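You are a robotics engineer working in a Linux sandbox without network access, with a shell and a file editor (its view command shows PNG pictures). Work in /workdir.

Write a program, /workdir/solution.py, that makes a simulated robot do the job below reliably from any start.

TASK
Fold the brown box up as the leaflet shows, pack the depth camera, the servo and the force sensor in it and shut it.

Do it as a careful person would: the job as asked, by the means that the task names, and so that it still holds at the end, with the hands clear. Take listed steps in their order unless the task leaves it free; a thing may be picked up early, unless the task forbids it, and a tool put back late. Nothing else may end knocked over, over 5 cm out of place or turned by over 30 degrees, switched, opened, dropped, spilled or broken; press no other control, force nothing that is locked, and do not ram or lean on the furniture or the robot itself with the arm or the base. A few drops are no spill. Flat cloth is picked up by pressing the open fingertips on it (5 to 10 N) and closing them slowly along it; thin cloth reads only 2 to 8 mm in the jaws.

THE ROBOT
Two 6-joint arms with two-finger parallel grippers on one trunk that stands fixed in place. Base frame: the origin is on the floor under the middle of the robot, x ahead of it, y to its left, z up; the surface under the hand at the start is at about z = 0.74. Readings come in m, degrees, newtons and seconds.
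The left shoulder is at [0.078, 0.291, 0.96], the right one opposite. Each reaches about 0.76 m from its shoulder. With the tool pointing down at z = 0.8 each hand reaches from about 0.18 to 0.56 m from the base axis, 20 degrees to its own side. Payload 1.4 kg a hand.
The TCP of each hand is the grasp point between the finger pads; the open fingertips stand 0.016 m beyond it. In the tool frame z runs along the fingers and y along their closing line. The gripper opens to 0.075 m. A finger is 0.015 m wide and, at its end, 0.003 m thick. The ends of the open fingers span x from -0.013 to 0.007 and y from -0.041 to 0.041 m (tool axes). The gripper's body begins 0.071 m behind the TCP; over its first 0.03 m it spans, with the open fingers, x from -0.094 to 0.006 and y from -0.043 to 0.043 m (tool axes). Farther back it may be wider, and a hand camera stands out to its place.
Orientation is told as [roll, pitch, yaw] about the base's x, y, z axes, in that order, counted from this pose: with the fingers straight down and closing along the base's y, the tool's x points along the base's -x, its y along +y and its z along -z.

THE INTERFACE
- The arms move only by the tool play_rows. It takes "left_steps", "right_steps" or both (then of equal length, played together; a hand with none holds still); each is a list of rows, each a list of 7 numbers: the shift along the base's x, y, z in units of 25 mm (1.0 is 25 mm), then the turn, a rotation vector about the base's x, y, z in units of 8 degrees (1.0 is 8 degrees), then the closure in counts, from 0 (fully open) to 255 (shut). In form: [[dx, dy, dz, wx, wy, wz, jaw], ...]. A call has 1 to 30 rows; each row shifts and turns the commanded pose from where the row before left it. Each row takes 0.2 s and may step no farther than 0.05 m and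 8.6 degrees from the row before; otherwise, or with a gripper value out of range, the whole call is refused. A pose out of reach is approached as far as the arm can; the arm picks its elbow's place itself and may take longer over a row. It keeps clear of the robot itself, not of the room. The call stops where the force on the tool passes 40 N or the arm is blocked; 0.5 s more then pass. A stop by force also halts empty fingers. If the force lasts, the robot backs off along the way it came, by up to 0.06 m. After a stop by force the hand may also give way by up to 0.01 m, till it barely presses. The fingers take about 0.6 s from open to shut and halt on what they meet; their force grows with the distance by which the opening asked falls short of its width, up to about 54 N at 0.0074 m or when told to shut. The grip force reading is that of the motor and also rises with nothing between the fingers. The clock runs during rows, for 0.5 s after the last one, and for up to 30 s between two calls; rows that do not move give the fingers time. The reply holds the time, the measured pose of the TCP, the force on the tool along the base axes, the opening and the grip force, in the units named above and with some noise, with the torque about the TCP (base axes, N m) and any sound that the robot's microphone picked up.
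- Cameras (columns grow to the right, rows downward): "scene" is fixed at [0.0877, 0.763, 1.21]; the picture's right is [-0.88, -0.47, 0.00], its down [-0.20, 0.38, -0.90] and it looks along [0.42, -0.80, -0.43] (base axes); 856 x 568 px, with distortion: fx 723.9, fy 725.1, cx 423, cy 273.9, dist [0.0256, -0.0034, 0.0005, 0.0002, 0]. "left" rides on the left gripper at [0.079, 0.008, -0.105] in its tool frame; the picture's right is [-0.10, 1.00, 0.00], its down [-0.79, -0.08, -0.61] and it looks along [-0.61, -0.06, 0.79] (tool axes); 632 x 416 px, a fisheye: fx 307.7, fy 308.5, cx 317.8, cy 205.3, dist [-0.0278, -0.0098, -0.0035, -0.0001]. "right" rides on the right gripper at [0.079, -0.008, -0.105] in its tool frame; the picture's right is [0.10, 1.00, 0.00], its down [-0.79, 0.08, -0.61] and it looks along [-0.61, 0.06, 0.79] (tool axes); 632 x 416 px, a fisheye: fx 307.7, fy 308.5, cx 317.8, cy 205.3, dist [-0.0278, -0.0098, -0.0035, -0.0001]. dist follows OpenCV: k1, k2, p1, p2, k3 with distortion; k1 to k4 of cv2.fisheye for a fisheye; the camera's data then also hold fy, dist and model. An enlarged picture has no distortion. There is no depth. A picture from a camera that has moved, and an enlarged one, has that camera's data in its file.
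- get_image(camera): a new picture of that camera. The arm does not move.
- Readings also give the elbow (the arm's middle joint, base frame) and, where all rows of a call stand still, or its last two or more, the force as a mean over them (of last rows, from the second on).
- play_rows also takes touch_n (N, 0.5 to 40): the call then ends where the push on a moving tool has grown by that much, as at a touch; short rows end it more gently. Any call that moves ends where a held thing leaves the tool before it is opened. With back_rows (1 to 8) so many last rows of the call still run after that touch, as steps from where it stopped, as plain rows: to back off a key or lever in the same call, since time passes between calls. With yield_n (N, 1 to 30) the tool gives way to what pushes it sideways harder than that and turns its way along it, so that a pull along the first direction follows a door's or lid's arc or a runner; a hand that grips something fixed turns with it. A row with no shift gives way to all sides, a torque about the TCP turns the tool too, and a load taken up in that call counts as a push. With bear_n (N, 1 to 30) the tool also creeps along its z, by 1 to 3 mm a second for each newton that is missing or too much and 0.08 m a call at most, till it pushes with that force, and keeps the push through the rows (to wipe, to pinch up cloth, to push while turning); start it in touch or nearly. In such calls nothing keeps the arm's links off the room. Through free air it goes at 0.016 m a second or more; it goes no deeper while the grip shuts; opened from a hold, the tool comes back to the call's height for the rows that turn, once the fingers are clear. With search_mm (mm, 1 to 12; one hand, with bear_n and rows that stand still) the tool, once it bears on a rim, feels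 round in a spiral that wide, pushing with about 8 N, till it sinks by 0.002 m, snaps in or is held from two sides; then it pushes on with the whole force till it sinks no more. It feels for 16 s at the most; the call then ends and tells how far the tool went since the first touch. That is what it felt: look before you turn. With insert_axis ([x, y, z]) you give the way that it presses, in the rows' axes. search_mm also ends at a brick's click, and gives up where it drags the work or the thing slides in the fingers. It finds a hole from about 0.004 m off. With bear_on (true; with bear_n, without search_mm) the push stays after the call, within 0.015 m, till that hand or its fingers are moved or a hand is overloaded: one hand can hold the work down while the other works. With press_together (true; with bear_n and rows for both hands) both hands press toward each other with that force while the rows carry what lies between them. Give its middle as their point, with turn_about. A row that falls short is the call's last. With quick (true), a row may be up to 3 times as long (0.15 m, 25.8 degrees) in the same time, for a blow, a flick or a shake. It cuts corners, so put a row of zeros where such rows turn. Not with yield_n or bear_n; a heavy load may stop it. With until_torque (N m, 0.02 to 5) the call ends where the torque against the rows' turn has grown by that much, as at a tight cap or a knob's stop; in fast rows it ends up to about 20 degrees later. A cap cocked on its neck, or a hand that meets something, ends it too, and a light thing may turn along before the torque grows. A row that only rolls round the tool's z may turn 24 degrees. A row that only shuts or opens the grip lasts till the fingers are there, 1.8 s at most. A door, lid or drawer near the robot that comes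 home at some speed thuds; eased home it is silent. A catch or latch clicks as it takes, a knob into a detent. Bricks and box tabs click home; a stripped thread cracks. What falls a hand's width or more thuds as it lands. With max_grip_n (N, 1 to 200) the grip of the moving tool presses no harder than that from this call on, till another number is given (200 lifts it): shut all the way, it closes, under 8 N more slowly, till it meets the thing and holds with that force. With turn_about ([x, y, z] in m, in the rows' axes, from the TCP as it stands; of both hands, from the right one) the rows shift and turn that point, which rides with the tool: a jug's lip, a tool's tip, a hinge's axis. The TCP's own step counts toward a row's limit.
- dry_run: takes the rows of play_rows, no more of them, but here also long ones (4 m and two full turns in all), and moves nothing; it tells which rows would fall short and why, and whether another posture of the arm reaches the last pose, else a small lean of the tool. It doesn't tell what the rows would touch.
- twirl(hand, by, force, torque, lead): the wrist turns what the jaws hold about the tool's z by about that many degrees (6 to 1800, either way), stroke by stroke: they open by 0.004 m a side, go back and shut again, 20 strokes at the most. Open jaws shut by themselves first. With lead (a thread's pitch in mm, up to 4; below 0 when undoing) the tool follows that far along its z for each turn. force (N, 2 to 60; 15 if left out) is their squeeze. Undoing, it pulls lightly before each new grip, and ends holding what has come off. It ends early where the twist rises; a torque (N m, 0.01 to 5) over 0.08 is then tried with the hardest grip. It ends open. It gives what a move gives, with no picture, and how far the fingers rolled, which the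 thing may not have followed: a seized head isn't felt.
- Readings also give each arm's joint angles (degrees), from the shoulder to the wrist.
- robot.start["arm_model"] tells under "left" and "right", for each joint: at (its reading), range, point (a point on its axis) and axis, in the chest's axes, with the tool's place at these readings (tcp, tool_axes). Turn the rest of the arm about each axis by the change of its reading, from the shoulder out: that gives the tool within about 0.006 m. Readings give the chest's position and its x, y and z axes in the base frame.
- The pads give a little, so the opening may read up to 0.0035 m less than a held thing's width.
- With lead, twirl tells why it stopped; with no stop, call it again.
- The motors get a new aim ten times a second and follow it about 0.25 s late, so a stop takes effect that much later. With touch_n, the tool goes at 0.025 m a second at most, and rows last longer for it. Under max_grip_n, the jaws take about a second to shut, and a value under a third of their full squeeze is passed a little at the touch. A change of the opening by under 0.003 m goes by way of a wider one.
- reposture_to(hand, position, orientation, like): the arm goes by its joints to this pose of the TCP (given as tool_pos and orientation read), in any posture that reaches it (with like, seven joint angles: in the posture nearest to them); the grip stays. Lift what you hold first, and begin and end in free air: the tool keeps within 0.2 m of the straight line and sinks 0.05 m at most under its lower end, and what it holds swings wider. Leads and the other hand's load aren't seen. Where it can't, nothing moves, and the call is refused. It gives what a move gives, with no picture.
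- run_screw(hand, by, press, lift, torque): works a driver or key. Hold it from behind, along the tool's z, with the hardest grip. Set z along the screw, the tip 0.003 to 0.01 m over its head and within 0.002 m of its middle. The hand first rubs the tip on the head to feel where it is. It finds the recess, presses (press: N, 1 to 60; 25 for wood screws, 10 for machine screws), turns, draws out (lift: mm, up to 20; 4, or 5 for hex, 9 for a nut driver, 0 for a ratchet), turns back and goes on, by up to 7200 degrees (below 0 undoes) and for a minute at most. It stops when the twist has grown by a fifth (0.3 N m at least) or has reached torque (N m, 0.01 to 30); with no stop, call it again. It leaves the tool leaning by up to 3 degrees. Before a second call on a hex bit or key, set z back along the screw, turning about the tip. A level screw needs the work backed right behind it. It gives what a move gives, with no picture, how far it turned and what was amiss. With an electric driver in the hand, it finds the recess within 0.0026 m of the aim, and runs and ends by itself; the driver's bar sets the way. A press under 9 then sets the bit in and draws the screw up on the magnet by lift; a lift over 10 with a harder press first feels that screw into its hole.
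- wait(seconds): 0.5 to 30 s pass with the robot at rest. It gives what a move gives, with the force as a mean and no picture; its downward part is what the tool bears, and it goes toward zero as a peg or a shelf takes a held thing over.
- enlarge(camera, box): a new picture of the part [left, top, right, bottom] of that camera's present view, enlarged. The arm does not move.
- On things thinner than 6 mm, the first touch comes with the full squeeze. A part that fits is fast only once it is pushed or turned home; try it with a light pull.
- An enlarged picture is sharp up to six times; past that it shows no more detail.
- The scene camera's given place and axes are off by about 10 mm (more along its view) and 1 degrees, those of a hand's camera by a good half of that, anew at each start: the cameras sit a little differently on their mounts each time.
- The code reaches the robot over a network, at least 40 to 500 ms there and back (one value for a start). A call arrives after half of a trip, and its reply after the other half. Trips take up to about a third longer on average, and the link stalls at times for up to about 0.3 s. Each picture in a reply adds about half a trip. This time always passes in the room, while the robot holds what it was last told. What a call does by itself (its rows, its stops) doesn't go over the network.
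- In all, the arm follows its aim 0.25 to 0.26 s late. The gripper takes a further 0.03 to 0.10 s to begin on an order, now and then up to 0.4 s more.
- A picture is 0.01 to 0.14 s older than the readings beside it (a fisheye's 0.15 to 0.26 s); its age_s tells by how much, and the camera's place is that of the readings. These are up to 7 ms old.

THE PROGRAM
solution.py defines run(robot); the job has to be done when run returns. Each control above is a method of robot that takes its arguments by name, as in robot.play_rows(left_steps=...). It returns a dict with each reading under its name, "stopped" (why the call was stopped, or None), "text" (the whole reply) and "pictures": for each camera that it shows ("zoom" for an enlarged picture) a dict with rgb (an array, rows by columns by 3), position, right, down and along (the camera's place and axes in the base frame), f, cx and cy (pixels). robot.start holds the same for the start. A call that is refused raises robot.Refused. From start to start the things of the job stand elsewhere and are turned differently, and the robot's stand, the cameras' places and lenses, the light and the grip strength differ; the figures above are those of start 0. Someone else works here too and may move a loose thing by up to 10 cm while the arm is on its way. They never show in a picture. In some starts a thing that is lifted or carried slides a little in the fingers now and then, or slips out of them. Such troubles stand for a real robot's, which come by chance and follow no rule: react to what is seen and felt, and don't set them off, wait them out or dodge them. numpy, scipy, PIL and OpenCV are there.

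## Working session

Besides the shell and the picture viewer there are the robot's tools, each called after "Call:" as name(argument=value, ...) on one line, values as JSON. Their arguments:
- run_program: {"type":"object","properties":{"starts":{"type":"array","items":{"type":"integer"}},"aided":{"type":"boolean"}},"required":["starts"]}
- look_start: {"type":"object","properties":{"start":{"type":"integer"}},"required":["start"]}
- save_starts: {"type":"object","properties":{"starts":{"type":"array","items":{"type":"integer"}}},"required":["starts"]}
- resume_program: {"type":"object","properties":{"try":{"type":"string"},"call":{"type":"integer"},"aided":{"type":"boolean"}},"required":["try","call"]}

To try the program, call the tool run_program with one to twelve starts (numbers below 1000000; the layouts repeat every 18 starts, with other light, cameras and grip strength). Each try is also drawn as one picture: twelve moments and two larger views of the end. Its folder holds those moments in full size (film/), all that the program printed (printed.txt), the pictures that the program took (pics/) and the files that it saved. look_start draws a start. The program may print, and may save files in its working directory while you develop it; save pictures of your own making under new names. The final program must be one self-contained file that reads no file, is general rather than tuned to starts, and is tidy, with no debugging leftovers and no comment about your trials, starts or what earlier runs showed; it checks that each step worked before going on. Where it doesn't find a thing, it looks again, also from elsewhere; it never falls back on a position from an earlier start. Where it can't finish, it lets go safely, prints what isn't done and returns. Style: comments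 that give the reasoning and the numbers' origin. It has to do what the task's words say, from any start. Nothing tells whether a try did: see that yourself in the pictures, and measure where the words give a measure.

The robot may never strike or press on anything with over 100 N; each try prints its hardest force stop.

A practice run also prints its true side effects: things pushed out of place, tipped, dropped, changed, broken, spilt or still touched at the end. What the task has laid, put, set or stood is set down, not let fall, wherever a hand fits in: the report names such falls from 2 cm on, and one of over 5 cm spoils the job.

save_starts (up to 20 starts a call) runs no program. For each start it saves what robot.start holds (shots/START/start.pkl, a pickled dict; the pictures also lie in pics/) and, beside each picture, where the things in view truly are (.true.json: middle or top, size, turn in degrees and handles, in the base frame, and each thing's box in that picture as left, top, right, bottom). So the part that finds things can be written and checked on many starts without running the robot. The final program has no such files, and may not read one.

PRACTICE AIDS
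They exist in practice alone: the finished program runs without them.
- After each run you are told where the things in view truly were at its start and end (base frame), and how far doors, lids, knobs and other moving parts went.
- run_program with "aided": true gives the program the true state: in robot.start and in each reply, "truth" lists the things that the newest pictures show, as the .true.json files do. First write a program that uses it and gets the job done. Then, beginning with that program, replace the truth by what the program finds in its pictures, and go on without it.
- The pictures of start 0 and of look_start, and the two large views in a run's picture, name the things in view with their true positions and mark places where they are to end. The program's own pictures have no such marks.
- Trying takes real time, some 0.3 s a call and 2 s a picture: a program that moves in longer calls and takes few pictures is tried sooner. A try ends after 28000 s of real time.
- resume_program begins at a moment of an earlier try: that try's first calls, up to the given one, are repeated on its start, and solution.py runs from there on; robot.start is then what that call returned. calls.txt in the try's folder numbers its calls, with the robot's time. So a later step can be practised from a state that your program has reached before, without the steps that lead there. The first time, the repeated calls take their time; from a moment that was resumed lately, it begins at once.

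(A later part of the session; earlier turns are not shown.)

```bash
cd /workdir && cat src/e_arm.py src/g_work.py
```

```text
# ---------------------------------------------------------------- moving
class Trouble(Exception):
    """A step could not be done."""


class OutOfReach(Trouble):
    """No posture fits a plan."""


class Aim:
    """A true pose of the TCP, the opening in mm, and the force that the hand is to exert at a point."""

    def __init__(self, p, R, gap, force=(0, 0, 0), at=None, torque=(0, 0, 0)):
        self.p, self.R, self.gap = np.asarray(p, float), R, gap
        self.force, self.torque = np.asarray(force, float), np.asarray(torque, float)
        self.at = self.p + R[:, 2] * TIP if at is None else at

    def moved(self, by):
        return Aim(self.p + by, self.R, self.gap, self.force, self.at + by, self.torque)

    def pushing(self, force):
        return Aim(self.p, self.R, self.gap, force, self.at, self.torque)

    def slack(self, gap=None):
        """The same pose with no force, and with another opening if one is given."""
        return Aim(self.p, self.R, self.gap if gap is None else gap, at=self.at)


def tip_aim(point, R, gap, finger=None, force=(0, 0, 0), torque=(0, 0, 0)):
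    """Puts at point the middle between the fingertips, or the pad's end that lies toward finger."""
    side = 0 if finger is None else np.sign(R[:, 1] @ finger)
    return Aim(point - R @ [0, side * gap / 2 * MM, TIP], R, gap, force, point, torque)


class Arm:
    STIFFNESS = np.array([300, 380, 380, 15, 11, 11])     # of the joints, N m per radian

    def __init__(self, name, eye, tracker):
        self.name, self.eye, self.tracker, self.chain = name, eye, tracker, tracker.chains[eye]
        self.side = 1 - 2 * eye
        self.lead = np.zeros(6)        # by which the command must lead the joints in free air
        self.boost = 0                 # N by which it must be told to press harder than is wanted
        self.pressing, self.spots = False, None     # whether it bears on the box, and where it pins it

    def read(self, reply):
        name = self.name
        self.read_p = np.array(reply[name + '_tool_pos'])
        self.read_R = Rotation.from_euler('xyz', reply[name + '_orientation'], degrees=True).as_matrix() @ DOWN
        joints = np.radians(reply[name + '_joint angles'])[Chain.JOINTS]
        q = self.chain.solve(self.read_p, self.read_R, joints)
        self.q = joints if q is None else q
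        self.force = np.array(reply.get(name + '_mean force', reply[name + '_contact_force']))
        self.torque = np.array(reply[name + '_ft_torque'])
        self.gap, self.grip = reply[name + '_finger_gap'] / MM, reply[name + '_finger_force']

    def resync(self):
        """After a stop the robot goes on from where the hand is."""
        self.told_p, self.told_R, self.told_q = self.read_p, self.read_R, self.q

    def pose(self, q=None):
        return self.chain.true(self.q if q is None else q, self.tracker.errors(self.eye))[:2]

    def tip(self, finger=None):
        p, R = self.pose()
        side = 0 if finger is None else np.sign(R[:, 1] @ finger)
        return p + R @ [0, side * self.gap / 2 * MM, TIP]

    def joints(self, aim, near=None):
        return self.chain.solve(aim.p, aim.R, self.q if near is None else near, self.tracker.errors(self.eye))

    def strain(self, q, aim):
        """How far the command must lead the soft joints for the hand to exert the aim's force."""
        axes, points = self.chain.forward(q)[2:]
        return (axes * (cross(aim.at - points, aim.force) + aim.torque)).sum(1) / self.STIFFNESS

    def boosted(self, aim):
        """The arm's big joints press harder by boost. It acts at the wrist, which needs none."""
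        more, wrist = -Z * self.boost, aim.p + aim.R @ [-0.044, 0, -0.2]
        return Aim(aim.p, aim.R, aim.gap, aim.force + more, aim.at, aim.torque + cross(wrist - aim.at, more))

    def bearing(self, aim):
        """An aim that presses down, at the height where the hand now rests."""
        return self.boosted(aim.moved(Z * (self.pose()[0] - aim.p)))

    def keep_up(self, press):
        self.boost += np.clip(0.6 * (press - self.force[2]), -7, 4)

    def rows(self, way, step, swing):
        """Rows through a way of (joint angles, opening)."""
        rows = []
        for q, gap in way:
            q = np.clip(q, *(self.chain.range + [0.005, -0.005]).T)
            p, R = self.chain.forward(q)[:2]
            shift, spin = p - self.told_p, np.degrees(rotvec(R @ self.told_R.T))
            count = int(max(norm(shift) / (step * MM), norm(spin) / swing)) + 1
            for k in range(1, count + 1):
                now = self.told_gap + (gap - self.told_gap) * k / count
                rows.append([*shift / count / 0.025, *spin / count / 8, np.clip(255 * (1 - now / OPEN), 0, 255)])
            self.told_p, self.told_R, self.told_q, self.told_gap = p, R, q, gap
        return np.array(rows).tolist()


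class Rig:
    """Both arms and their cameras."""

    def __init__(self, robot, start):
        self.robot, self.clicks, self.still = robot, 0, True
        self.shy = 0                   # mm more to keep from the trunk, if the robot balks at a way
        names = ('left', 'right')
        self.tracker = Tracker([Chain(start['arm_model'][n], start['chest position']) for n in names], [])
        self.arms = [Arm(name, eye, self.tracker) for eye, name in enumerate(names)]
        self.take(start)
        for arm in self.arms:
            arm.resync()
            arm.told_gap = OPEN
            picture = start['pictures'][arm.name]
            axes = Rotation.from_matrix(np.transpose([picture[k] for k in ('right', 'down', 'along')]))
            self.tracker.mounts.append((arm.read_R.T @ (picture['position'] - arm.read_p),
                                        arm.read_R.T @ axes.as_matrix()))

    def take(self, reply):
        for arm in self.arms:
            arm.read(reply)
        self.clicks += reply.get('text', '').count('click')
        return reply

    def wait(self, seconds):
        self.take(self.robot.wait(seconds=seconds))
        self.still = True

    def rest(self):
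        """The arm creeps on for a second after its last row, and a picture is 0.2 s old."""
        if not self.still:
            self.wait(0.5)

    def play(self, ways, step=40, swing=8, **options):
        """Plays ways of joint angles for one or both arms. False if it was cut short."""
        rows = {arm: arm.rows(way, step, swing) for arm, way in ways.items()}
        count, self.still = max(map(len, rows.values())), False
        for own in rows.values():
            own += [[0] * 6 + own[-1][6:]] * (count - len(own))
        for first in range(0, count, 30):
            steps = {arm.name + '_steps': own[first:first + 30] for arm, own in rows.items()}
            reply = self.take(self.robot.play_rows(**steps, **options))
            if reply['stopped'] or 'out of reach' in reply['text']:
                for arm in ways:
                    arm.resync()
                self.shy = min(self.shy + 4 * ("robot's body" in reply['text']), 12)
                return False
        return True

    def way(self, arm, aims):
        way, q = [], arm.q
        for aim in aims:
            q = arm.joints(aim, q)
            if arm.chain.margin(q) < -5:
                raise OutOfReach(f'the {arm.name} arm cannot reach its place')
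            way.append((q + arm.strain(q, aim) + arm.lead, aim.gap))
        return way

    def move(self, arm, *aims, **options):
        return self.play({arm: self.way(arm, aims)}, **options)

    def settle(self, arm, aim, within=1.5):
        """In free air: makes up for the joints' friction. A full correction would overshoot."""
        q = loose_joints(arm, aim, arm.q)
        for _ in range(3):
            self.rest()
            arm.lead = arm.lead + 0.7 * (arm.told_q - arm.q - arm.lead)
            if norm(arm.pose()[0] - aim.p) < within * MM:
                break
            self.play({arm: [(q + arm.lead, aim.gap)]})

    def jaws(self, arm, gap, **options):
        self.play({arm: [(arm.told_q, gap)]}, **options)

    def bear(self, arm, aim):
        """Presses down with the aim's force on whatever the fingertips meet there. Slack in the
        joints makes the height uncertain, so it is taken from the readings, as is the force.
        The fingertips must have met it before the force is put on, or they would slide off their place."""
        press, arm.boost, height = -aim.force[2], 0, np.inf
        for depth in (2, 5, 8, 11):
            self.move(arm, aim.slack().moved(-Z * depth * MM), step=12)
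            sunk, height = height - arm.pose()[0][2], arm.pose()[0][2]
            if arm.force[2] > 5 or (sunk < 1.5 * MM and depth > 5):
                break
        for _ in range(4):
            height = arm.pose()[0][2]
            self.move(arm, arm.bearing(aim), step=8)
            if height - arm.pose()[0][2] < 2 * MM:
                arm.keep_up(press)
            if arm.force[2] > 0.85 * press:
                break

    def picture(self, arm):
        return self.robot.get_image(camera=arm.name)['pictures'][arm.name]


# ---------------------------------------------------------------- getting about
class Worker(Rig):
    """The robot, with what it knows of the table: it looks, and takes its hands to their work."""

    def __init__(self, robot, start):
        super().__init__(robot, start)
        self.casts = {}
        self.leaflet, self.edge = np.zeros((0, 3)), None
        self.things = {}               # name: x, y, yaw as last seen

    @property
    def box(self):
        return self.tracker.shape()

    def angle(self, name):
        return self.box.angle[PANELS[name].index]

    def other(self, arm):
        return self.arms[1 - arm.eye]

    def on_table(self, points):
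        """How far (mm) points lie behind the table's edge."""
        return (points[..., :2] @ self.edge[0] - self.edge[1]) / MM

    # ---- looking

    def view(self, arm):
        self.rest()
        return View(arm.eye, self.picture(arm), arm.q, self.casts[arm.eye])

    def tour(self, poses, middle=(0, 0)):
        """Pictures from poses (x, y, z, yaw, lean) of the left hand and the mirrored ones of the right."""
        shots = []
        for x, y, z, yaw, lean in poses:
            aims = [Aim([middle[0] + x, middle[1] + y * arm.side, z],
                        turn(X, -lean * arm.side) @ turn(Z, yaw * arm.side) @ DOWN, OPEN) for arm in self.arms]
            self.play({arm: joint_line([arm.q, loose_joints(arm, aim)], OPEN) for arm, aim in zip(self.arms, aims)})
            self.wait(0.7)
            shots += [(arm.eye, self.picture(arm), arm.q) for arm in self.arms]
        return shots

    def overview(self):
        """Views of the whole table from high above it."""
        shots = self.tour([(0.32, 0.24, 1.02, 0, 0), (0.34, 0.27, 1.0, 80, 0), (0.4, 0.24, 1.0, -45, 0),
                           (0.4, 0.18, 0.98, -90, 0)])
        for eye in (0, 1):
            self.casts.setdefault(eye, tint([shot[1] for shot in shots[eye::2]]))
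        return [View(*shot, self.casts[shot[0]]) for shot in shots]

    def locate_box(self, views):
        tracker = self.tracker
        place = Map(tracker, views, cell=6 * MM).find_box(tracker.x[tracker.BOX])
        if place is None:
            raise Trouble('the box is not to be seen')
        tracker.x[tracker.PLACE] = place
        tracker.loosen()

    def survey(self):
        """Finds all that is on the table. The flat blank serves as a target to calibrate the arms on."""
        views = self.overview()
        self.locate_box(views)
        middle = np.clip(self.box.point('base', [0, 55, 0])[:2], [0.38, -0.1], [0.48, 0.1])
        low = [(-0.03, 0.15, 0.9, -90, 20), (-0.06, 0.13, 0.84, -10, 30), (-0.05, 0.19, 0.86, 70, 0), (-0.06, 0.2, 0.95, 0, 0)]
        views += [View(*shot, self.casts[shot[0]]) for shot in self.tour(low, middle)]
        for eye in (0, 1):
            self.tracker.see_fingers(views[eye::2])
        if sum(self.tracker.follow(view) for view in views) < len(views) / 2:
            raise Trouble('the blank does not look as it should')
        table = Map(self.tracker, views)
        self.leaflet, self.edge = table.find_leaflet(), table.find_edge()
        self.note_things(table)

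    def note_things(self, table):
        table.allowed = self.on_table(table.places) > 10
        places = {name: table.find_thing(name) for name in THINGS}
        self.things = {name: place for name, place in places.items() if place is not None}

    def look_round(self):
        """Finds the box and the things anew, after something was not as expected."""
        self.park(*self.arms)
        views = self.overview()
        self.locate_box(views)
        for name in list(PANELS)[1:]:
            # The narrow top is too small to be told from the inner wall that hangs on it.
            if (self.angle(name) > 5 or self.tracker.spread(name) > 3) and name not in ('top', *self.tracker.fixed):
                self.tracker.guess(name, self.angle(name), 25)
        if not self.tracker.follow(*views[::-1]):
            raise Trouble('the box does not look as it should')
        self.note_things(Map(self.tracker, views))

    def look(self, arm, guesses=(), views=()):
        """Brings the box up to date from where a hand is, or from views that it has just taken.
        guesses: (crease, its likely angle, give or take)."""
        for guess in guesses:
            self.tracker.guess(*guess)
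        self.tracker.loosen()
        if not self.tracker.follow(*views or [self.view(arm)]):
            raise Trouble('the box is not as it was expected')

    # ---- finding room

    def obstacles(self, touched=()):
        """Points on all that stands up from the table, but for what is to be touched."""
        box = box_points(self.box, touched)
        things = [thing_points(name, place) for name, place in self.things.items() if name not in touched]
        return np.vstack([box[box[:, 2] > TABLE + 8 * MM], self.leaflet, *things])

    def clearance(self, arm, q, gap, points, balls):
        """The least room (mm) that a posture leaves to points, to balls, to the table and to the trunk."""
        p, R = arm.pose(q)
        own = arm_balls(arm, q)
        return min(hand_distance(p, R, gap, points).min(initial=99), apart((own[0][5:], own[1][5:]), (points, 0)) + 10,
                   (hand_corners(p, R, gap)[:, 2].min() - TABLE) / MM - CARD, apart(own, balls) - 3,
                   2 * (off_trunk(*arm.chain.forward(q)[:2]) - self.shy))

    @staticmethod
    def postures(arm, aims):
        """Joint angles for the aims, or None if a joint would come within 2 degrees of its limit."""
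        postures = [home_joints(arm, aims[0])]
        for aim in aims:
            postures.append(arm.joints(aim, postures[-1]))
            if arm.chain.ease(postures[-1]) < 2 or arm.chain.margin(postures[-1] + arm.strain(postures[-1], aim)) < 1:
                return None
        return postures[1:]

    def choose(self, plan, options, touched=(), busy=NO_BALLS):
        """The best of options (cost, arm, settings) for plan(box, *settings), which gives aims.
        Joints near their limits and less than 10 mm of room add to the cost."""
        box, points, best = self.box, self.obstacles(touched), (40, None)
        for cost, arm, settings in sorted(options, key=lambda option: option[0]):
            if cost >= best[0]:
                break
            aims = plan(box, *settings)
            aims = aims[:-1:len(aims) // 8 + 1] + aims[-1:]
            postures = self.postures(arm, aims)
            if postures:
                margin = min(map(arm.chain.ease, postures))
                room = min(self.clearance(arm, q, aim.gap, points, busy) for q, aim in zip(postures, aims))
                cost += 0.6 * max(0, 12 - margin) + 1.5 * max(0, 10 - room)
                if cost < best[0]:
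                    best = cost, Action(arm, plan, settings, postures)
                    self.rated = cost, margin, room
        if best[1] is None:
            raise OutOfReach('no posture reaches the work')
        return best[1]

    def route(self, arm, aim):
        """The shortest of a few ways to an aim that keeps clear of everything."""
        here, goal = Aim(*arm.pose(), aim.gap), loose_joints(arm, aim)
        points, balls = self.obstacles(), arm_balls(self.other(arm), self.other(arm).q)
        stops = [[]]
        for height in (0.83, 0.88, 0.97):
            ups = [loose_joints(arm, end.moved(Z * max(0, height - end.p[2]) * part), q)
                   for end, q, part in ((here, arm.q, 0.5), (here, arm.q, 1), (aim, goal, 1), (aim, goal, 0.5))]
            aside = loose_joints(arm, self.parking(arm))
            stops += [ups, ups[:2] + [np.r_[aside[:5], q[5]] for q in (arm.q, goal)] + ups[2:]]

        def room(q):
            return min(self.clearance(arm, q, aim.gap, points, balls), (arm.pose(q)[0][2] - TIP - TABLE) / MM)

        def cost(way):
            return len(way) + 8 * max(0, enough - min(room(q) for q, _ in way))

        enough = min(10, room(arm.q) - 1, room(goal) - 1)
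        return min((joint_line([arm.q, *between, goal], aim.gap) for between in stops), key=cost)

    def travel(self, arm, aim):
        self.ease_off(arm)
        arm.lead = np.zeros(6)
        if not self.play({arm: self.route(arm, aim)}):
            raise Trouble(f'the {arm.name} arm was held up on its way')

    def ease_off(self, arm):
        """Takes a pressing hand off the box without dragging it."""
        if arm.pressing:
            arm.pressing, arm.spots = False, None
            here = Aim(*arm.pose(), arm.told_gap)
            self.play({arm: [(arm.q, here.gap), (loose_joints(arm, here.moved(Z * 0.03), arm.q), here.gap)]}, step=15)

    @staticmethod
    def parking(arm):
        return Aim([0.25, 0.42 * arm.side, 0.98], DOWN, OPEN)

    def park(self, *arms):
        for arm in arms:
            if norm(arm.pose()[0] - self.parking(arm).p) > 0.04:
                self.travel(arm, self.parking(arm).slack(arm.told_gap))

    def begin(self, action):
        """Takes the hand to the action's first aim, looks at the box from there, and gives the aims
        for the box as seen: what is left of the arm's errors is the same in the look and in the work."""
        arm = action.arm
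        for _ in range(2):
            first = action.aims(self.box)[0]
            self.travel(arm, first)
            self.look(arm)
            aims = action.aims(self.box)
            if norm(aims[0].p - first.p) < 0.015:
                self.settle(arm, aims[0])
                return aims
        raise Trouble('the box was moved')

    def alone(self, plan, options, touched=()):
        """Chooses and begins an action that needs only one hand."""
        action = self.choose(plan, options, touched)
        self.park(self.other(action.arm))
        return action, self.begin(action)

    def hold_down(self, action, spots, press):
        """The other hand pins the box to the table at one of spots, out of the action's way."""
        arm, busy = self.other(action.arm), action.balls()
        if arm.pressing and arm.spots == spots and apart(arm_balls(arm, arm.q), busy) > 15:
            return
        self.park(action.arm)

        def plan(box, spot, yaw, lean):
            at = box.point(spot[0], [*spot[1:], CARD])
            aim = tip_aim(at, leaning(arm, at, yaw, lean), 0, force=-press * Z)
            return [aim.slack().moved(Z * 0.05), aim]

        options = [(0.1 * lean + 0.01 * abs(yaw) + rank, arm, (spot, yaw, lean))
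                   for rank, spot in enumerate(spots) for yaw in (0, 45, -45, 90, -90) for lean in (0, 15, 25)]
        aim = self.begin(self.choose(plan, options, [spot[0] for spot in spots], (busy[0], busy[1] + 0.008)))[1]
        self.bear(arm, aim)
        arm.pressing, arm.spots = True, spots
```

```bash
cd /workdir && cat src/f_plan.py; cat lg sm; cat dev.py | head -150
```

```text
# ---------------------------------------------------------------- choosing postures
def hand_distance(p, R, gap, points):
    """About how far (mm) points are from a hand. Its shape is taken from pictures of it."""
    x, y, z = ((points - p) @ R).T / MM
    back = TIP / MM - z                                  # counted from the fingertips
    beside = np.abs(y) - gap / 2                         # counted from the pads
    thick = np.interp(back, [0, 35, 52, 66], [3.5, 12, 22, 33])
    finger = np.max([-back, back - 88, x - 6, (-6 - back - x) * 0.7, -88 - x, -beside, (beside - thick) * 0.9], 0)
    rail = np.max([80 - back, back - 108, x - 6, -94 - x, np.abs(y) - 46], 0)
    motor = np.max([100 - back, back - 230, np.hypot(x + 46, y) - 32], 0)
    camera = np.max([np.abs(back - 148) - 17, x - 104, -40 - x, np.abs(y) - 20], 0)
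    return np.min([finger, rail, motor, camera], 0)


def hand_corners(p, R, gap):
    """The corners of a hand that can come lowest, other than the fingertips."""
    corners = [(x, s * y, 16 - back) for s in (1, -1) for x, y, back in (
        (6, gap / 2 + 33, 66), (-85, gap / 2 + 33, 66), (-50, gap / 2 + 15, 45), (104, 20, 148), (90, 20, 131))]
    return p + np.array(corners) * MM @ R.T


def facing(closing, camera=1, roll=0.0, pitch=0.0):
    """Tool axes: fingers down and closing along the level way closing, the camera to its left
    (1) or right (-1). pitch leans the hand toward its camera, roll then leans it toward closing."""
    x = camera * cross(Z, closing)
    R = np.transpose([x, cross(-Z, x), -Z])
    return turn(cross(Z, closing), roll) @ turn(cross(Z, x), pitch) @ R


def home_joints(arm, aim):
    """A first guess of the joint angles for an aim."""
    reach = aim.p - 0.17 * aim.R[:, 2] - 0.044 * aim.R[:, 0] - arm.chain.point[0]
    heading = np.arctan2(reach[1], reach[0])
    x = rot(-Z * heading) @ aim.R[:, 0]
    return np.array([-heading, 0.7, 1.1, 1.0, 1.57, np.arctan2(-x[1], -x[0] - 0.5 * x[2])])


def arm_balls(arm, q):
    """Balls (middles, radii) that hold a hand, its camera and its forearm."""
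    p, R, _, joints = arm.chain.forward(q)
    hand = np.array([(0, 8, 10), (-15, 35, 39), (-44, 90, 56), (-44, 150, 60), (88, 148, 22)]) * MM
    middles = [p + R @ [x, 0, TIP - back] for x, back, _ in hand] + [joints[4]]
    middles += [joints[3] + (joints[2] - joints[3]) * part for part in (0, 0.3, 0.6, 1)]
    return np.array(middles), np.r_[hand[:, 2], 0.058, 0.072, 0.05, 0.06, 0.06]


def apart(balls, others):
    return (norm(balls[0][:, None] - others[0]) - balls[1][:, None] - others[1]).min(initial=1) / MM


def off_trunk(p, R):
    """By how much (mm) the wrist and the camera keep out of the space that the robot guards round its trunk."""
    wrist, camera = p + R @ [-0.044, 0, -0.169], p + R @ [0.088, 0, -0.132]
    return min(wrist[0] - np.interp(wrist[2], [0.96, 1], [0.25, 0.19]), camera[0] - 0.16) / MM


def box_points(shape, skip=()):
    use = ~np.isin(EDGE_PANEL, [PANELS[name].index for name in skip if name in PANELS])
    return np.einsum('nij,nj->ni', shape.R[EDGE_PANEL[use]], EDGE_AT[use]) + shape.t[EDGE_PANEL[use]]


def thing_points(name, place):
    """Points round the top of a thing that lies at place (x, y, yaw)."""
    long, wide = THINGS[name][0]
    rim = ring(long) if long == wide else np.clip(ring(60), [-long * MM, -wide * MM], [long * MM, wide * MM])
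    return np.c_[rim, np.full(len(rim), 0.02)] @ rot(Z * place[2]).T + [*place[:2], TABLE]


class Crease:
    """Axes at a panel's crease, fixed to its parent: out from the crease, along it, and up."""

    def __init__(self, shape, name):
        panel = PANELS[name]
        R, t = shape.R[panel.parent.index], shape.t[panel.parent.index]
        self.at, self.out, self.up = R @ panel.at + t, R @ panel.out, R[:, 2]
        self.axis = R @ panel.axis
        self.angle, self.length = shape.angle[panel.index], panel.length

    def point(self, out, up, along=0.0):
        return self.at + (out * self.out + up * self.up + along * self.axis) * MM


def sind(degrees):
    return np.sin(np.radians(degrees))


def cosd(degrees):
    return np.cos(np.radians(degrees))


def loose_joints(arm, aim, near=None):
    """Joint angles for a pose in passing: where it is out of reach, the hand leans toward the arm's foot."""
    tip = aim.p + aim.R[:, 2] * TIP
    about = unit(cross(Z, arm.chain.point[0] - tip))
    for lean in range(0, 70, 5):
        R = turn(about, lean) @ aim.R
        eased = Aim(tip - R[:, 2] * TIP, R, aim.gap)
        q = arm.joints(eased, home_joints(arm, eased) if near is None else near)
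        if q is not None and q[2] > 0.6 and q[3] < arm.chain.range[3, 1] - 0.04:
            return np.clip(q, *(arm.chain.range + [0.03, -0.03]).T)
    raise Trouble(f'the {arm.name} arm cannot reach its place')


def joint_line(stops, gap):
    """A way straight through postures, in steps of 7 degrees at the most."""
    way = []
    for a, b in zip(stops, stops[1:]):
        way += [(q, gap) for q in np.linspace(a, b, int(np.abs(b - a).max() / 0.12) + 2)[1:]]
    return way


def leaning(arm, point, yaw, lean):
    """Tool axes for a hand over point: turned by yaw from its easiest bearing, and leaning toward its arm's foot."""
    home = unit((arm.chain.point[0] - point) * [1, 1, 0])
    return turn(cross(Z, home), lean) @ turn(Z, yaw) @ facing(cross(home, Z))


NO_BALLS = np.zeros((0, 3)), np.zeros(0)


class Action:
    """A plan with the arm and the settings that were chosen for it."""

    def __init__(self, arm, plan, settings, postures):
        self.arm, self.plan, self.settings, self.postures = arm, plan, settings, postures

    def aims(self, box):
        return self.plan(box, *self.settings)

    def balls(self):
        middles, radii = zip(*[arm_balls(self.arm, q) for q in self.postures])
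        return np.vstack(middles), np.hstack(radii)
#!/bin/bash
# lg RUN [lines] [width]   (V=1 shows play lines; FROM=clock)
for f in /workdir/runs/$1*/log.txt; do echo "== $f" | sed 's/.*runs.//'; awk -v a=${FROM:-0} -v b=${TO:-99999} '$1>=a && $1<=b' $f | if [ -n "$V" ]; then cat; else grep -v '   \.'; fi | cut -c1-${3:-170} | head -${2:-45}; done
#!/usr/bin/env python3
# sm RUN : one compact line per action (last look of it), troubles
import sys,glob,re,os
for f in sorted(glob.glob(f'/workdir/runs/{sys.argv[1]}*/log.txt')):
    out=[];cur=None
    for l in open(f):
        w=l.split(); t=w[0]
        if not t.isdigit() or int(t)<int(os.environ.get('FROM',0)): continue
        if w[1] in('TROUBLE','EXC','DONE'): out.append('\n  '+' '.join(w)[:150]+'\n'); cur=None
        elif w[1]=='TEXT':
            m=re.search(r'limit at (\d+) N|click|held thing|out of reach|meet|leant|blocked|thud|touch',l); out.append('<%s %s>'%(t,m.group(0) if m else l[10:90]))
        elif w[1].isupper() and w[1] not in('STAGE','PLACE'): out.append('| '+t+' '+w[1].lower()+''.join(x.strip('[]')[:2] for x in w[2:] if not x.isdigit() or len(x)<3)); out.append(''); cur=len(out)-1
        elif w[1]=='look' and cur is not None:
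            a=[x for x in w[3:] if '=' in x and (x.endswith('!') or abs(float(re.split('[=/]',x)[1]))>4 or x[:2] in('s+','s-'))]
            def big(x):
                k,v=re.split('[=/]',x)[:2]; ch=abs(float(v)-last.get(k,0))>2.5; last[k]=float(v); return ch or x.endswith('!')
            if 'last' not in dir() or last.get('f')!=f: last={'f':f}
            a=[x for x in a if big(x)]
            if a: out[cur]=' '.join(a)
    print('==',f.split('/')[-2],' '.join(x for x in out if x))

# ======== development helpers (not part of the final program)
import pickle,zlib,base64,sys,time,traceback
LOG=open('log.txt','w'); TRUTH={}; DEV=dict(clock=0,n=0,job=None)
NAMES={'front wall':'front','wall top':'top','inner wall':'inner','back wall':'back','lid':'lid','lid flap':'flap'}
for _s,_n in ((1,'right'),(-1,'left')):
    for _a,_b in (('side','side'),('front ear','front ear'),('back ear','back ear'),('lid wing','wing')): NAMES[_n+' '+_a]=(_b,_s)
def _r(x):
    if isinstance(x,(float,np.floating)): return '%g'%round(float(x),1)
    if isinstance(x,(tuple,list,np.ndarray)): return '['+' '.join(_r(y) for y in x)+']'
    return getattr(x,'name',None) or ('f' if callable(x) else str(x))
def log(*a): print('%4d'%DEV['clock'],*[_r(x) for x in a],file=LOG,flush=True)
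def tag(n): return n[:2] if isinstance(n,str) else ''.join(w[0] for w in n[0].split())+'+-'[n[1]<0]
def wrap(cls,name):
    def deco(f):
        old=getattr(cls,name); setattr(cls,name,lambda self,*a,**k:f(old,self,*a,**k))
    return deco
def true_angles(): return ' '.join('%s=%.0f'%(tag(n),TRUTH[k]['now']) for k,n in NAMES.items() if k in TRUTH and abs(TRUTH[k]['now']-TRUTH[k].get('was',0))>1.5)
@wrap(Rig,'take')
def _(old,self,reply):
    for t in TRUTH.values(): t['old']=1; t['was']=t.get('now')
    for t in reply.get('truth',[]):
        k=t['name'].replace('brown box ',''); TRUTH[k]=dict(t,old=0,was=TRUTH.get(k,{}).get('now',0))
    if 'clock' not in reply: return reply
    DEV['clock']=reply['clock']; DEV['reply']=reply
    extra=[l[:200] for l in reply.get('text','').split('\n') if l and not l.startswith(('left_','right_','clock','chest','stops so far','stopped in','left joints allow','right joints allow','picture'))]
    if reply.get('stopped') or (extra and not reply.get('pictures')): log('TEXT',reply.get('stopped'),extra)
    return old(self,reply)
@wrap(Rig,'play')
def _(old,self,ways,*a,**k):
    r=old(self,ways,*a,**k); f=sys._getframe(2)
    while f.f_code.co_name in('move','jaws','<lambda>','_'): f=f.f_back
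    log('   .',f.f_code.co_name,*[x for m in ways for x in (m.name[0],self.box.local(m.tip()).round(),m.force.round(),'g',m.gap,round(m.grip))],true_angles()); return r
@wrap(Rig,'picture')
def _(old,self,arm):
    reply=self.take(self.robot.get_image(camera=arm.name)); P=reply['pictures'][arm.name]; DEV['n']+=1; P['n']=DEV['n']; return P
@wrap(View,'__init__')
def _(old,self,*a): old(self,*a); self.args=a
@wrap(Tracker,'follow')
def _(old,self,*views):
    view=views[-1]; x,cov=self.x.copy(),self.cov.copy(); ok=old(self,*views); y=self.x if ok else view.last[0]; n=view.args[1]['n']; S=Shape(y[self.BOX])
    pickle.dump(dict(args=view.args,more=[v.args for v in views[:-1]],x=x,cov=cov,truth=TRUTH),open('view%03d.pkl'%n,'wb')); s=''
    for k,nm in NAMES.items():
        a=S.angle[PANELS[nm].index]; t=TRUTH.get(k); c=self.crease(nm); off=t and not t['old'] and abs(t['now']-a)>3
        if off or np.sqrt(cov[c,c])>.06 or abs(y[c]-x[c])>.04: s+=' %s=%.0f'%(tag(nm),a)+('/%.0f%s'%(t['now'],'?'*t['old']+'!'*bool(off)) if t else '')
    b=TRUTH.get('brown box'); e=np.r_[(y[self.PLACE][:2]-b['centre'][:2])*1e3,(np.degrees(y[self.PLACE][2])-b['yaw']+180)%360-180].round() if b else ''
    log('  look',n,'LR'[view.eye],','.join('%d/%d'%(v.last[2][v.last[3]].sum(),v.last[3].sum()) for v in views)+('' if ok else ' FAIL'),(y[self.PLACE]*[1e3,1e3,57.3]).round(),e,s); return ok
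@wrap(Map,'find_thing')
def _(old,self,name):
    p=old(self,name); t=TRUTH.get(name)
    if len(self.views)==1: pickle.dump(dict(args=self.views[0].args,x=DEV['job'].tracker.x,cov=DEV['job'].tracker.cov,truth=TRUTH),open('view%03d.pkl'%self.views[0].args[1]['n'],'wb'))
    log('  thing',DEV['n'],name,'%.2f'%self.score,None if p is None else (p*[1e3,1e3,57.3]).round(),'' if p is None or not t else np.r_[(p[:2]-t['centre'][:2])*1e3,(np.degrees(p[2])-t['yaw']+90)%180-90].round()); return p
@wrap(Worker,'choose')
def _(old,self,plan,*a,**k):
    t=time.process_time(); r=old(self,plan,*a,**k); log('  use',plan.__qualname__.split('.')[1],r.arm,r.settings,self.rated,'%.0fs'%(time.process_time()-t)); return r
for _n in 'survey drag set_aside pack bite push_ear square_side raise_front crease_top roll_over latch raise_back shut recover'.split():
    @wrap(Job,_n)
    def _(old,self,*a,**k):
        log(old.__name__.upper(),*a); save(self)
        try: return old(self,*a,**k)
        except Exception as e: log('TROUBLE',old.__name__,repr(e),[f.name for f in traceback.extract_tb(e.__traceback__) if f.name not in('_','<lambda>')][1:]); raise
KEEP='casts leaflet edge things place folding clicks'.split()
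def save(job):
    T=job.tracker; pickle.dump(dict(stage=DEV['stage'],start=DEV['start'],x=T.x,cov=T.cov,fixed=T.fixed,unhidden={e:np.packbits(m>0,axis=1) for e,m in T.unhidden.items()},job={k:getattr(job,k) for k in KEEP if hasattr(job,k)},truth=TRUTH,arms=[(a.told_gap,a.pressing,a.spots) for a in job.arms],clock=DEV['clock']),open('state_%d.pkl'%DEV['clock'],'wb'))
def experiment(job): pass
def run(robot):
    if STATE:
        D=pickle.loads(zlib.decompress(base64.b64decode(STATE))); job=Job(robot,D['start']); T=job.tracker
        T.x,T.cov,T.unhidden=D['x'],D['cov'],{e:np.float32(m if m.shape[1]>200 else np.unpackbits(m,axis=1)) for e,m in D['unhidden'].items()}; job.__dict__.update(D['job']); T.fixed=D.get('fixed',LATCHED if job.clicks else {}); TRUTH.update(D['truth'])
        job.wait(.5)
        for a,d in zip(job.arms,D['arms']): a.told_gap,a.pressing,a.spots=(*d,None)[:3]; a.resync()
        start=D['start']
    else:
        job=Job(robot,robot.start); start=dict(robot.start,pictures={k:{a:b for a,b in P.items() if a!='rgb'} for k,P in robot.start['pictures'].items()})
    DEV['job']=job; names='lay_out sides ears front_wall inner_wall wings back_wall contents lid end'.split()
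    try:
        DEV.update(stage=FIRST,start=start)
        if experiment(job): return
        for n in names[names.index(FIRST):]:
            T=job.tracker; log('STAGE',n,float(DEV['clock']))
            DEV.update(stage=n,start=start); save(job)
            if n==LAST: break
            getattr(job,n)()
            if n=='lay_out': log('PLACE',job.place*[1e3,1e3,57.3],'edge',job.edge[0]*100,job.edge[1]*1e3)
        if LAST=='end': job.let_go(); job.park(*job.arms); log('DONE')
    except Exception as e: log('EXC',getattr(job,'undone',''),repr(e),['%s:%d'%(f.name,f.lineno) for f in traceback.extract_tb(e.__traceback__) if f.name not in('_','<lambda>')][-4:])
```

```bash
cd /workdir && for s in 2 14; do echo == $s; awk '/CREASE_TOP/{f=1} f' runs/061_start$s/log.txt | cut -c1-200 | head -75; done
```

```text
== 2
 968 CREASE_TOP
 968   use crease_top left [1 0] [0 20.2 55.1] 0s
 973    . travel l [96 -369 221] [3 0 1] g 74.8 0 
 973   use hold_down right [[lid 0 140] -90 0] [1.9 27 16.9] 0s
 975    . ease_off r [10 36 24] [1 1 -3] g 0 44 
 977    . travel r [2 141 54] [2 0 -3] g 0 44 
 978   look 80 R 142/149 [394 64 187] [-2 -3 -0] 
 979    . settle r [-2 140 55] [-4 -3 0] g 0 45 
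 981    . settle r [-1 140 54] [-0 0 2] g 0 45 
 983    . bear r [4 139 2] [-1 -0 3] g 0 45 
 984    . bear r [3 139 0] [-5 -3 7] g 0 44 
 985    . bear r [3 141 -2] [1 1 21] g 0 45 
 988    . travel l [0 -128 98] [-4 2 1] g 36.3 0 
 989   look 81 L 196/216 [395 62 187] [-1 -5 -0] 
 990    . settle l [-2 -122 100] [-3 2 -2] g 36.3 0 
 992    . settle l [-1 -123 102] [4 -0 0] g 36.3 0 
 994    . settle l [0 -124 102] [0 0 -2] g 36.3 0 
 996    . crease_top l [4 -100 35] [-0 1 2] g 36.3 0 
 998    . settle l [2 -100 32] [-2 1 1] g 36.3 0 
1000    . crease_top l [-0 -102 30] [-2 1 4] g 4.2 13 
1008    . crease_top l [0 -108 26] [-2 1 5] g 3.1 28 
1017    . crease_top l [-5 -103 98] [0 -0 -3] g 40.4 0 fr=36 to=48 in=8
1017   use look_across left [30 -25] [1.2 30.6 17.8] 0s
1018    . travel l [-3 -129 96] [4 -2 -1] g 75.1 0 
1019   use look_across left [-90 0] [0.2 20.4 51.6] 0s
1021    . travel l [-8 -10 96] [-5 4 -0] g 75.1 0 
1022   look 83 L 174/195,125/130 [395 62 187] [-1 -5 -0]  fr=35/36? to=48/48? in=9/8
1022 STAGE inner_wall 1022.9
1022 ROLL_OVER
1022   use roll_over left [1 0] [0 27.8 48.3] 0s
1028    . travel l [100 -369 220] [3 0 1] g 75.1 0 
1028   use hold_down right [[base 0 32] -90 25] [19.1 33.5 -0.5] 1s
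1030    . ease_off r [4 139 26] [0 0 -3] g 0 45 
1032    . travel r [4 41 46] [3 3 -1] g 0 45 
1033   look 84 R 159/175 [395 63 187] [-1 -3 -0] 
1034    . settle r [1 35 52] [2 1 -2] g 0 44 
1036    . settle r [1 31 54] [4 3 -2] g 0 45 
1039    . bear r [1 30 6] [-0 0 2] g 0 45 
1039    . bear r [-0 29 3] [-1 0 2] g 0 45 
1040    . bear r [-0 29 1] [-4 -3 6] g 0 44 
1042    . bear r [2 34 -2] [1 2 11] g 0 45 
1043    . bear r [5 34 -5] [2 0 17] g 0 44 
1044    . bear r [5 34 -6] [-3 -3 26] g 0 44 
1047    . travel l [1 -148 93] [-3 1 2] g 45.6 0 
1048   look 85 L 163/168 [395 61 187] [-1 -6 -0] 
1049    . settle l [1 -146 93] [4 1 -0] g 45.6 0 
1051    . settle l [0 -145 95] [4 0 -0] g 45.6 0 
1053    . roll_over l [-1 -144 55] [-0 0 2] g 45.6 0 
1062    . roll_over l [-5 -48 66] [-4 3 2] g 45.6 1 fr=60 to=62 in=14
1063    . roll_over l [-5 -52 63] [-4 2 2] g 45.6 0 fr=56
1065    . roll_over l [-0 -60 57] [-1 0 2] g 45.6 0 to=60
1067    . roll_over l [1 -65 47] [-2 1 4] g 45.5 1 fr=58
1069    . roll_over l [2 -74 39] [0 3 7] g 43.1 2 fr=51 to=58
1072    . roll_over l [2 -89 26] [-2 7 8] g 35.5 3 fr=31 to=66
1075    . roll_over l [2 -95 14] [-4 15 7] g 28.4 7 fr=13 to=86
1076    . roll_over l [2 -110 7] [3 8 4] g 2.2 44 fr=-0 in=8
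1077    . roll_over l [3 -108 13] [-4 15 4] g 2.3 44 fr=9 to=83
1081    . roll_over l [3 -107 13] [-3 13 5] g 3.6 7 to=87
1088    . roll_over l [3 -107 13] [-2 12 5] g 3.7 6 
1089    . roll_over l [2 -103 14] [-4 2 2] g 35.1 0 fr=20 to=57 in=13
1091    . roll_over l [1 -102 98] [1 1 -2] g 34.8 0 fr=24 to=50
1091   use look_across left [30 -25] [0.9 30.3 15.5] 0s
1093    . travel l [2 -128 93] [4 -3 -1] g 75 0 
1094   use look_across left [-90 0] [0.2 15.9 42.9] 0s
1096 TEXT None [left hand out of reach, approached as far as the arm can: row 5 (row 5: the arm would meet the other arm; short by 0.01 m and 2.0 degrees)]
1096    . travel l [-6 -39 95] [-5 4 -0] g 75 0 
1096 TROUBLE roll_over Trouble('the left arm was held up on its way') [look_across travel]
1096 RECOVER
1098    . ease_off r [7 34 22] [-0 0 -3] g 0 45 
1102    . travel l [101 -374 224] [2 0 2] g 75 0 
1106    . travel r [196 464 223] [-0 -0 -2] g 0 44 
1108    . tour l [56 -190 261] [-3 1 -2] g 75 0 r [108 297 267] [-3 -0 -2] g 74.9 0 
1112    . tour l [35 -214 242] [4 -0 3] g 75 0 r [97 324 244] [4 -0 2] g 74.9 0 
1117    . tour l [-20 -176 245] [-4 1 -2] g 75 0 r [31 300 245] [-6 -2 -3] g 74.9 0 
1124    . tour l [-18 -116 225] [-5 2 -1] g 75 0 r [17 154 224] [1 -1 -0] g 74.9 0 
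== 14
1060 CREASE_TOP
1060   use crease_top left [1 0] [0 19.6 55.1] 0s
1065    . travel l [158 -358 219] [0 1 1] g 74.8 0 
1065   use hold_down right [[lid 0 140] -90 0] [1.9 28.3 26] 0s
1067    . ease_off r [4 35 21] [0 0 -3] g 0.1 11 
1069    . travel r [-3 138 50] [1 1 -2] g 0.1 12 
1070   look 85 R 143/150 [402 64 180] [-3 4 1] 
1071    . settle r [0 140 52] [-1 -0 -2] g 0.1 11 
1074    . bear r [2 141 4] [0 -1 2] g 0.1 11 
1075    . bear r [1 140 1] [-0 -1 2] g 0.1 11 
1076    . bear r [1 140 1] [4 0 10] g 0.1 11 
1077    . bear r [1 142 -1] [1 2 19] g 0.1 11 
1080    . travel l [13 -135 98] [-5 0 1] g 35.8 0 
1081   look 86 L 252/262 [403 62 180] [-2 2 1]  to=15/6! in=6/14!
1083    . settle l [-0 -128 99] [-4 1 -0] g 35.8 0 
1085    . settle l [1 -126 101] [-5 2 0] g 35.8 0 
1088    . crease_top l [2 -94 31] [-0 -1 2] g 35.8 0 
1090    . settle l [1 -96 30] [-0 -1 0] g 35.8 0 
1092    . settle l [-0 -98 31] [-0 -0 -1] g 35.8 0 
1094    . settle l [1 -98 30] [1 -1 -3] g 35.8 0 
1096    . crease_top l [-1 -100 34] [3 -0 3] g 2.7 46 to=8 in=5
1104    . crease_top l [0 -109 25] [-0 2 7] g 2.8 31 to=81
1113    . crease_top l [1 -102 99] [-1 -1 -2] g 40.2 0 fr=38 to=46
1113   use look_across left [30 -25] [1.1 27.6 18.7] 0s
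1114    . travel l [13 -132 91] [4 -2 -1] g 75.2 0 
1116   use look_across left [-90 0] [0 18.8 50.9] 0s
1118    . travel l [8 -14 96] [-5 3 0] g 75.2 0 
1119   look 88 L 203/208,164/190 [402 64 180] [-3 4 1]  fr=39/38 to=48/46 in=9/10
1119 STAGE inner_wall 1119.5
1119 ROLL_OVER
1119   use roll_over left [1 0] [0 25.5 48.3] 0s
1125    . travel l [159 -360 216] [1 2 2] g 75.2 0 
1125   use hold_down right [[base 0 32] -90 25] [8.6 34.7 6.5] 1s
1127    . ease_off r [2 143 25] [1 -0 -2] g 0.1 11 
1129    . travel r [5 41 47] [4 3 -2] g 0.1 11 
1130   look 89 R 170/180 [402 64 180] [-3 4 1] 
1132    . settle r [2 35 50] [0 -1 -4] g 0.1 11 
1134    . settle r [-1 33 53] [2 1 -2] g 0.1 11 
1137    . bear r [1 29 6] [1 -1 2] g 0.1 11 
1137    . bear r [0 28 4] [1 -1 3] g 0.1 11 
1138    . bear r [0 28 2] [0 -2 6] g 0.1 11 
1141    . bear r [1 35 -3] [1 1 15] g 0.1 11 
1141    . bear r [3 37 -6] [-4 -2 25] g 0.1 11 
1145    . travel l [12 -149 91] [-4 -1 -0] g 45 0 
1146   look 90 L 198/201 [403 63 180] [-2 3 1] 
1147    . settle l [3 -143 94] [-5 -1 -0] g 45 0 
1149    . settle l [1 -142 94] [-5 -0 0] g 45 0 
1151    . settle l [1 -142 96] [-4 -0 1] g 45 0 
1153    . roll_over l [3 -141 54] [-1 1 2] g 45 0 
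1162    . roll_over l [3 -48 62] [-4 3 3] g 45 0 fr=64 to=62 in=16
1163    . roll_over l [3 -51 59] [-4 3 2] g 45 1 fr=60 to=64
1165    . roll_over l [3 -57 52] [-3 3 5] g 45.1 0 fr=49 to=75 in=20
1167    . roll_over l [3 -60 44] [1 2 6] g 45.1 1 fr=40 to=89 in=22
1170    . roll_over l [3 -67 32] [1 2 6] g 42.4 2 fr=24 to=106 s+=82 fe+=95 fe-=95
1173    . roll_over l [3 -72 19] [-3 3 5] g 33.8 2 fr=12 to=131 s+=79 fe+=99 fe-=100
1176    . roll_over l [5 -70 5] [-3 7 7] g 28.6 3 fr=-0 to=153 fe+=108 fe-=108
1178    . roll_over l [6 -72 6] [4 -0 6] g 0 42 fr=2 in=26 fe+=89 fe-=92
1179    . roll_over l [6 -66 6] [-5 3 3] g 0 42 fr=13 s+=76 s-=76
1183    . roll_over l [6 -66 6] [-4 2 3] g 0 42 
1185    . roll_over l [6 -66 6] [-3 2 2] g 0 42 
1186    . roll_over l [6 -54 6] [-2 0 8] g 34.6 0 fr=10
1189    . roll_over l [11 -60 92] [0 -1 -2] g 35.1 0 fr=14
1189   use look_across left [30 -25] [1.1 25.5 17.6] 0s
1190    . travel l [26 -91 86] [4 -2 -1] g 75.1 0 
1191   use look_across left [-90 0] [0.1 14.8 46] 0s
1193 TEXT None [left hand out of reach, approached as far as the arm can: row 3 (row 3: the arm would meet the other arm; short by 0.006 m and 1.0 degrees)]
1193    . travel l [24 -40 84] [-5 3 1] g 75.1 0 
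1193 TROUBLE roll_over Trouble('the left arm was held up on its way') [look_across travel]
1193 RECOVER
1195 TEXT None [the right forearm leant on something, up to 5 N]
1195    . ease_off l [25 -41 108] [1 0 -4] g 75 0 
1196 TEXT None [right hand out of reach, approached as far as the arm can: row 2 (row 2: the arm would meet the other arm; short by 0.009 m and 2.0 degrees)]
1196    . ease_off r [0 32 -2] [-0 1 18] g 0.1 11 
1200    . travel l [151 -358 223] [4 2 1] g 75.1 0 
1204    . travel r [169 516 200] [-1 0 -1] g 0.1 11 
```

```bash
cd /workdir && for s in 4 5 7 9 10; do echo == $s; awk '/ROLL_OVER/{f++} f==1' runs/061_start$s/log.txt | grep -E "\. roll_over|use roll" | cut -c1-140 | head -11; done; echo; echo 056;  awk '/ROLL_OVER/{f++} f==1' runs/056_start6/log.txt | grep -E "\. roll_over|use roll" | cut -c1-140 | head -21
```

```text
== 4
1210   use roll_over left [1 0] [0 24.2 48.3] 0s
1239    . roll_over l [-0 -142 55] [1 0 2] g 45.1 0 
1248    . roll_over l [-2 -47 65] [-5 3 3] g 45.1 0 fr=58 to=59 in=26
1249    . roll_over l [-3 -52 62] [-5 4 2] g 45.1 0 fr=53
1251    . roll_over l [-1 -58 56] [3 1 3] g 45.1 1 fr=46 to=65 in=28
1253    . roll_over l [-1 -60 49] [1 1 6] g 45.1 0 fr=38 to=74 in=32
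1255    . roll_over l [-0 -64 39] [2 2 6] g 42.2 1 fr=28 to=87 in=36 s+=82 fe+=92
1258    . roll_over l [-0 -68 25] [0 2 7] g 34.3 1 fr=18 to=111 fe+=99 fe-=100
1261    . roll_over l [0 -68 13] [2 3 6] g 27.6 2 fr=10 to=133 fe+=107 fe-=107
1263    . roll_over l [2 -71 9] [6 -1 0] g 0 42 fr=13 to=144 in=34 fe+=115 fe-=116
1264    . roll_over l [0 -64 11] [-4 3 3] g 0 42 fr=18 to=138 s+=79 fe+=120 s-=79 fe-=120
== 5
1030   use roll_over left [1 0] [0 22.9 48.3] 0s
1067    . roll_over l [0 -149 54] [-1 0 1] g 44.5 0 
1077    . roll_over l [-4 -53 66] [-5 3 2] g 44.8 0 fr=61 to=43 in=25
1079    . roll_over l [-4 -56 63] [-6 4 1] g 44.8 0 to=41
1081    . roll_over l [-2 -63 57] [-4 3 2] g 44.8 0 fr=58
1083    . roll_over l [0 -67 49] [-1 2 4] g 44.9 1 fr=54 to=42
1085    . roll_over l [2 -75 40] [0 3 6] g 43.3 2 fr=49
1088    . roll_over l [2 -89 28] [1 5 7] g 35.1 3 fr=35
1091    . roll_over l [1 -69 12] [-3 5 3] g 27.3 2 fr=71 to=35
1093    . roll_over l [-1 -73 15] [-1 1 11] g 3.4 18 fr=80 to=0 in=11
1095    . roll_over l [-0 -71 16] [-8 2 8] g 3.2 17 fr=86
== 7
1230   use roll_over left [1 0] [0 27.2 48.3] 0s
1269    . roll_over l [2 -148 51] [-2 0 3] g 45.2 0 
1279    . roll_over l [-1 -52 63] [-6 3 1] g 45.1 1 fr=68 to=55
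1280    . roll_over l [-1 -54 60] [-4 3 1] g 45.1 0 fr=66
1282    . roll_over l [1 -61 55] [-3 2 2] g 45.4 1 fr=61
1285    . roll_over l [3 -66 46] [1 2 5] g 45.5 1 fr=58
1288    . roll_over l [4 -77 36] [-2 6 7] g 43.2 3 fr=46
1291    . roll_over l [4 -88 25] [1 6 10] g 35.7 4 fr=29 to=70
1294    . roll_over l [4 -95 12] [-2 12 7] g 28.1 6 fr=11 to=90
1296    . roll_over l [4 -109 7] [8 8 4] g 2.1 55 fr=-0 to=95 in=-0
1297    . roll_over l [4 -107 11] [-5 14 5] g 2.1 55 fr=6
== 9
1212   use roll_over left [1 0] [0 23.2 48.3] 0s
1248    . roll_over l [0 -141 57] [-1 0 2] g 44.3 0 
1257    . roll_over l [2 -50 62] [-5 2 3] g 44.3 1 fr=54 to=59 in=27
1258    . roll_over l [2 -54 58] [-4 3 2] g 44.6 1 fr=50
1260    . roll_over l [2 -60 54] [-0 1 5] g 44.6 0 fr=42 to=64 in=30
1262    . roll_over l [3 -61 44] [-1 2 6] g 44.6 0 fr=32 to=77 in=35
1265    . roll_over l [3 -64 34] [2 2 7] g 42.7 0 fr=21 to=91 in=38 fe+=89
1267    . roll_over l [3 -69 19] [1 1 6] g 33.6 1 fr=8 to=115 fe+=92 fe-=93
1271    . roll_over l [4 -67 7] [-4 6 6] g 27.3 1 fr=0 to=138 fe+=100 fe-=100
1273    . roll_over l [4 -72 6] [5 0 4] g 0 38 to=144 in=37 fe+=91 fe-=94
1274    . roll_over l [5 -69 6] [-5 3 2] g 0 39 fr=8 s+=78 s-=78
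== 10
1140   use roll_over left [1 0] [0 25.7 48.3] 0s
1173    . roll_over l [-0 -144 55] [0 0 2] g 44.8 0 
1182    . roll_over l [-2 -52 63] [-6 3 2] g 44.8 0 fr=54 to=54 in=32
1183    . roll_over l [-2 -55 59] [-5 3 2] g 44.8 0 fr=50
1185    . roll_over l [-2 -61 54] [1 0 4] g 44.8 1 fr=42 to=58 in=36
1187    . roll_over l [-2 -64 45] [-0 1 6] g 44.9 0 fr=32 to=69 in=42
1190    . roll_over l [-2 -65 35] [1 1 6] g 43 1 fr=22 to=84 in=46
1193    . roll_over l [-2 -70 20] [-4 3 6] g 33.9 0 fr=9 to=107 fe+=92 fe-=92
1196    . roll_over l [-1 -68 9] [1 2 6] g 27 1 fr=5 to=130 fe+=99 fe-=99
1198    . roll_over l [-0 -74 7] [3 -1 1] g 0.1 42 to=138 in=43 fe+=103 fe-=103
1200    . roll_over l [-2 -69 8] [-5 2 2] g 0.1 42 fr=12 to=135 fe+=110 s-=81 fe-=110

056
 720   use roll_over left [1 0] [0 31.5 48.3] 0s
 751    . roll_over l [1 -146 53] [-1 1 2] g 45.3 0 
 761    . roll_over l [0 -51 67] [-4 3 3] g 44.9 0 fr=91 to=50 in=10 fe+=98 fe-=99
 763    . roll_over l [0 -52 65] [-4 1 5] g 45.2 0 to=53 in=12
 765    . roll_over l [1 -51 58] [-1 2 7] g 44.9 0 to=58 in=16
 767    . roll_over l [0 -50 47] [-2 2 5] g 45.3 0 to=73 s+=86 s-=86
 770    . roll_over l [1 -51 36] [-2 1 5] g 42.5 1 fr=88 to=92 s+=90 fe+=93 s-=90 fe-=94
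 773    . roll_over l [1 -56 23] [1 -1 6] g 34.5 0 to=98 in=34 fe+=90 fe-=90
 777    . roll_over l [3 -57 10] [-1 2 3] g 25.5 3 to=92 in=64
 779    . roll_over l [2 -69 9] [5 -8 5] g 9.6 53 to=69 in=111
 780    . roll_over l [3 -68 9] [-5 4 -2] g 8.4 53 to=74 in=106
 785    . roll_over l [2 -69 9] [-2 1 -0] g 8.8 30 to=77 in=103
 788    . roll_over l [2 -68 8] [-1 1 0] g 8.4 52 
 789    . roll_over l [4 -66 8] [4 -1 -1] g 34.3 0 
 791    . roll_over l [1 -64 95] [0 0 -3] g 34.3 0 
```

```bash
cd /workdir && for s in 2 4 14; do ./sm 061_start$s | head -1 | cut -c1-1100 | sed 's/push_ear.*//'; done
```

```text
== 061_start2 | 0 survey | 43 set_asidese <78 stopped in row 2 (left hand): the force on the tool changed by as much as was as> | 82 drag | 117 bitesi1 <134 limit at 40 N> | 143 bitesi1 s+=7/7 <167 limit at 40 N> | 176 bitesi1 s+=28/28 | 229 bitesi1 s+=74/76 | 281 bitesi1 s+=79/84! | 335 bitesi-1 s+=79/84! s-=6/6 | 375 bitesi-1 s+=79/84! s-=20/21 | 420 bitesi-1 s+=79/83! | 469 bitesi-1 s-=17/26! | 523 bitesi-1 s-=33/35 | 574 bitesi-1 s-=84/84 | 628 
== 061_start4 | 0 survey | 40 set_asidese | 76 set_asidefose | 99 drag | 130 bitesi1 s+=21/20 | 185 bitesi1 s+=24/24 | 232 bitesi1 <259 limit at 40 N> | 269 bitesi1 | 321 bitesi1 | 373 bitesi1 | 423 drag | 458 bitesi1 s+=35/35 | 514 bitesi1 s+=84/84 | 564 bitesi-1 s-=4/5 | 604 bitesi-1 s-=29/28 | 652 bitesi-1 s-=30/26! fe-=-3/0! | 704 bitesi-1 s-=69/69 | 759 bitesi-1 s-=84/84 | 809 
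== 061_start14 | 0 survey | 46 set_asidedeca | 86 drag | 118 bitesi1 | 158 bitesi1 s+=4/5 | 196 bitesi1 s+=25/25 | 242 bitesi1 <271 limit at 40 N> | 281 bitesi1 s+=30/29 | 332 bitesi1 | 388 bitesi1 s+=79/79 | 444 bitesi-1 s-=6/7 | 493 bitesi-1 <520 limit at 40 N> | 529 bitesi-1 s-=18/18 | 580 drag | 615 bitesi-1 s-=34/33 | 671 bitesi-1 s-=80/81 | 726 
```

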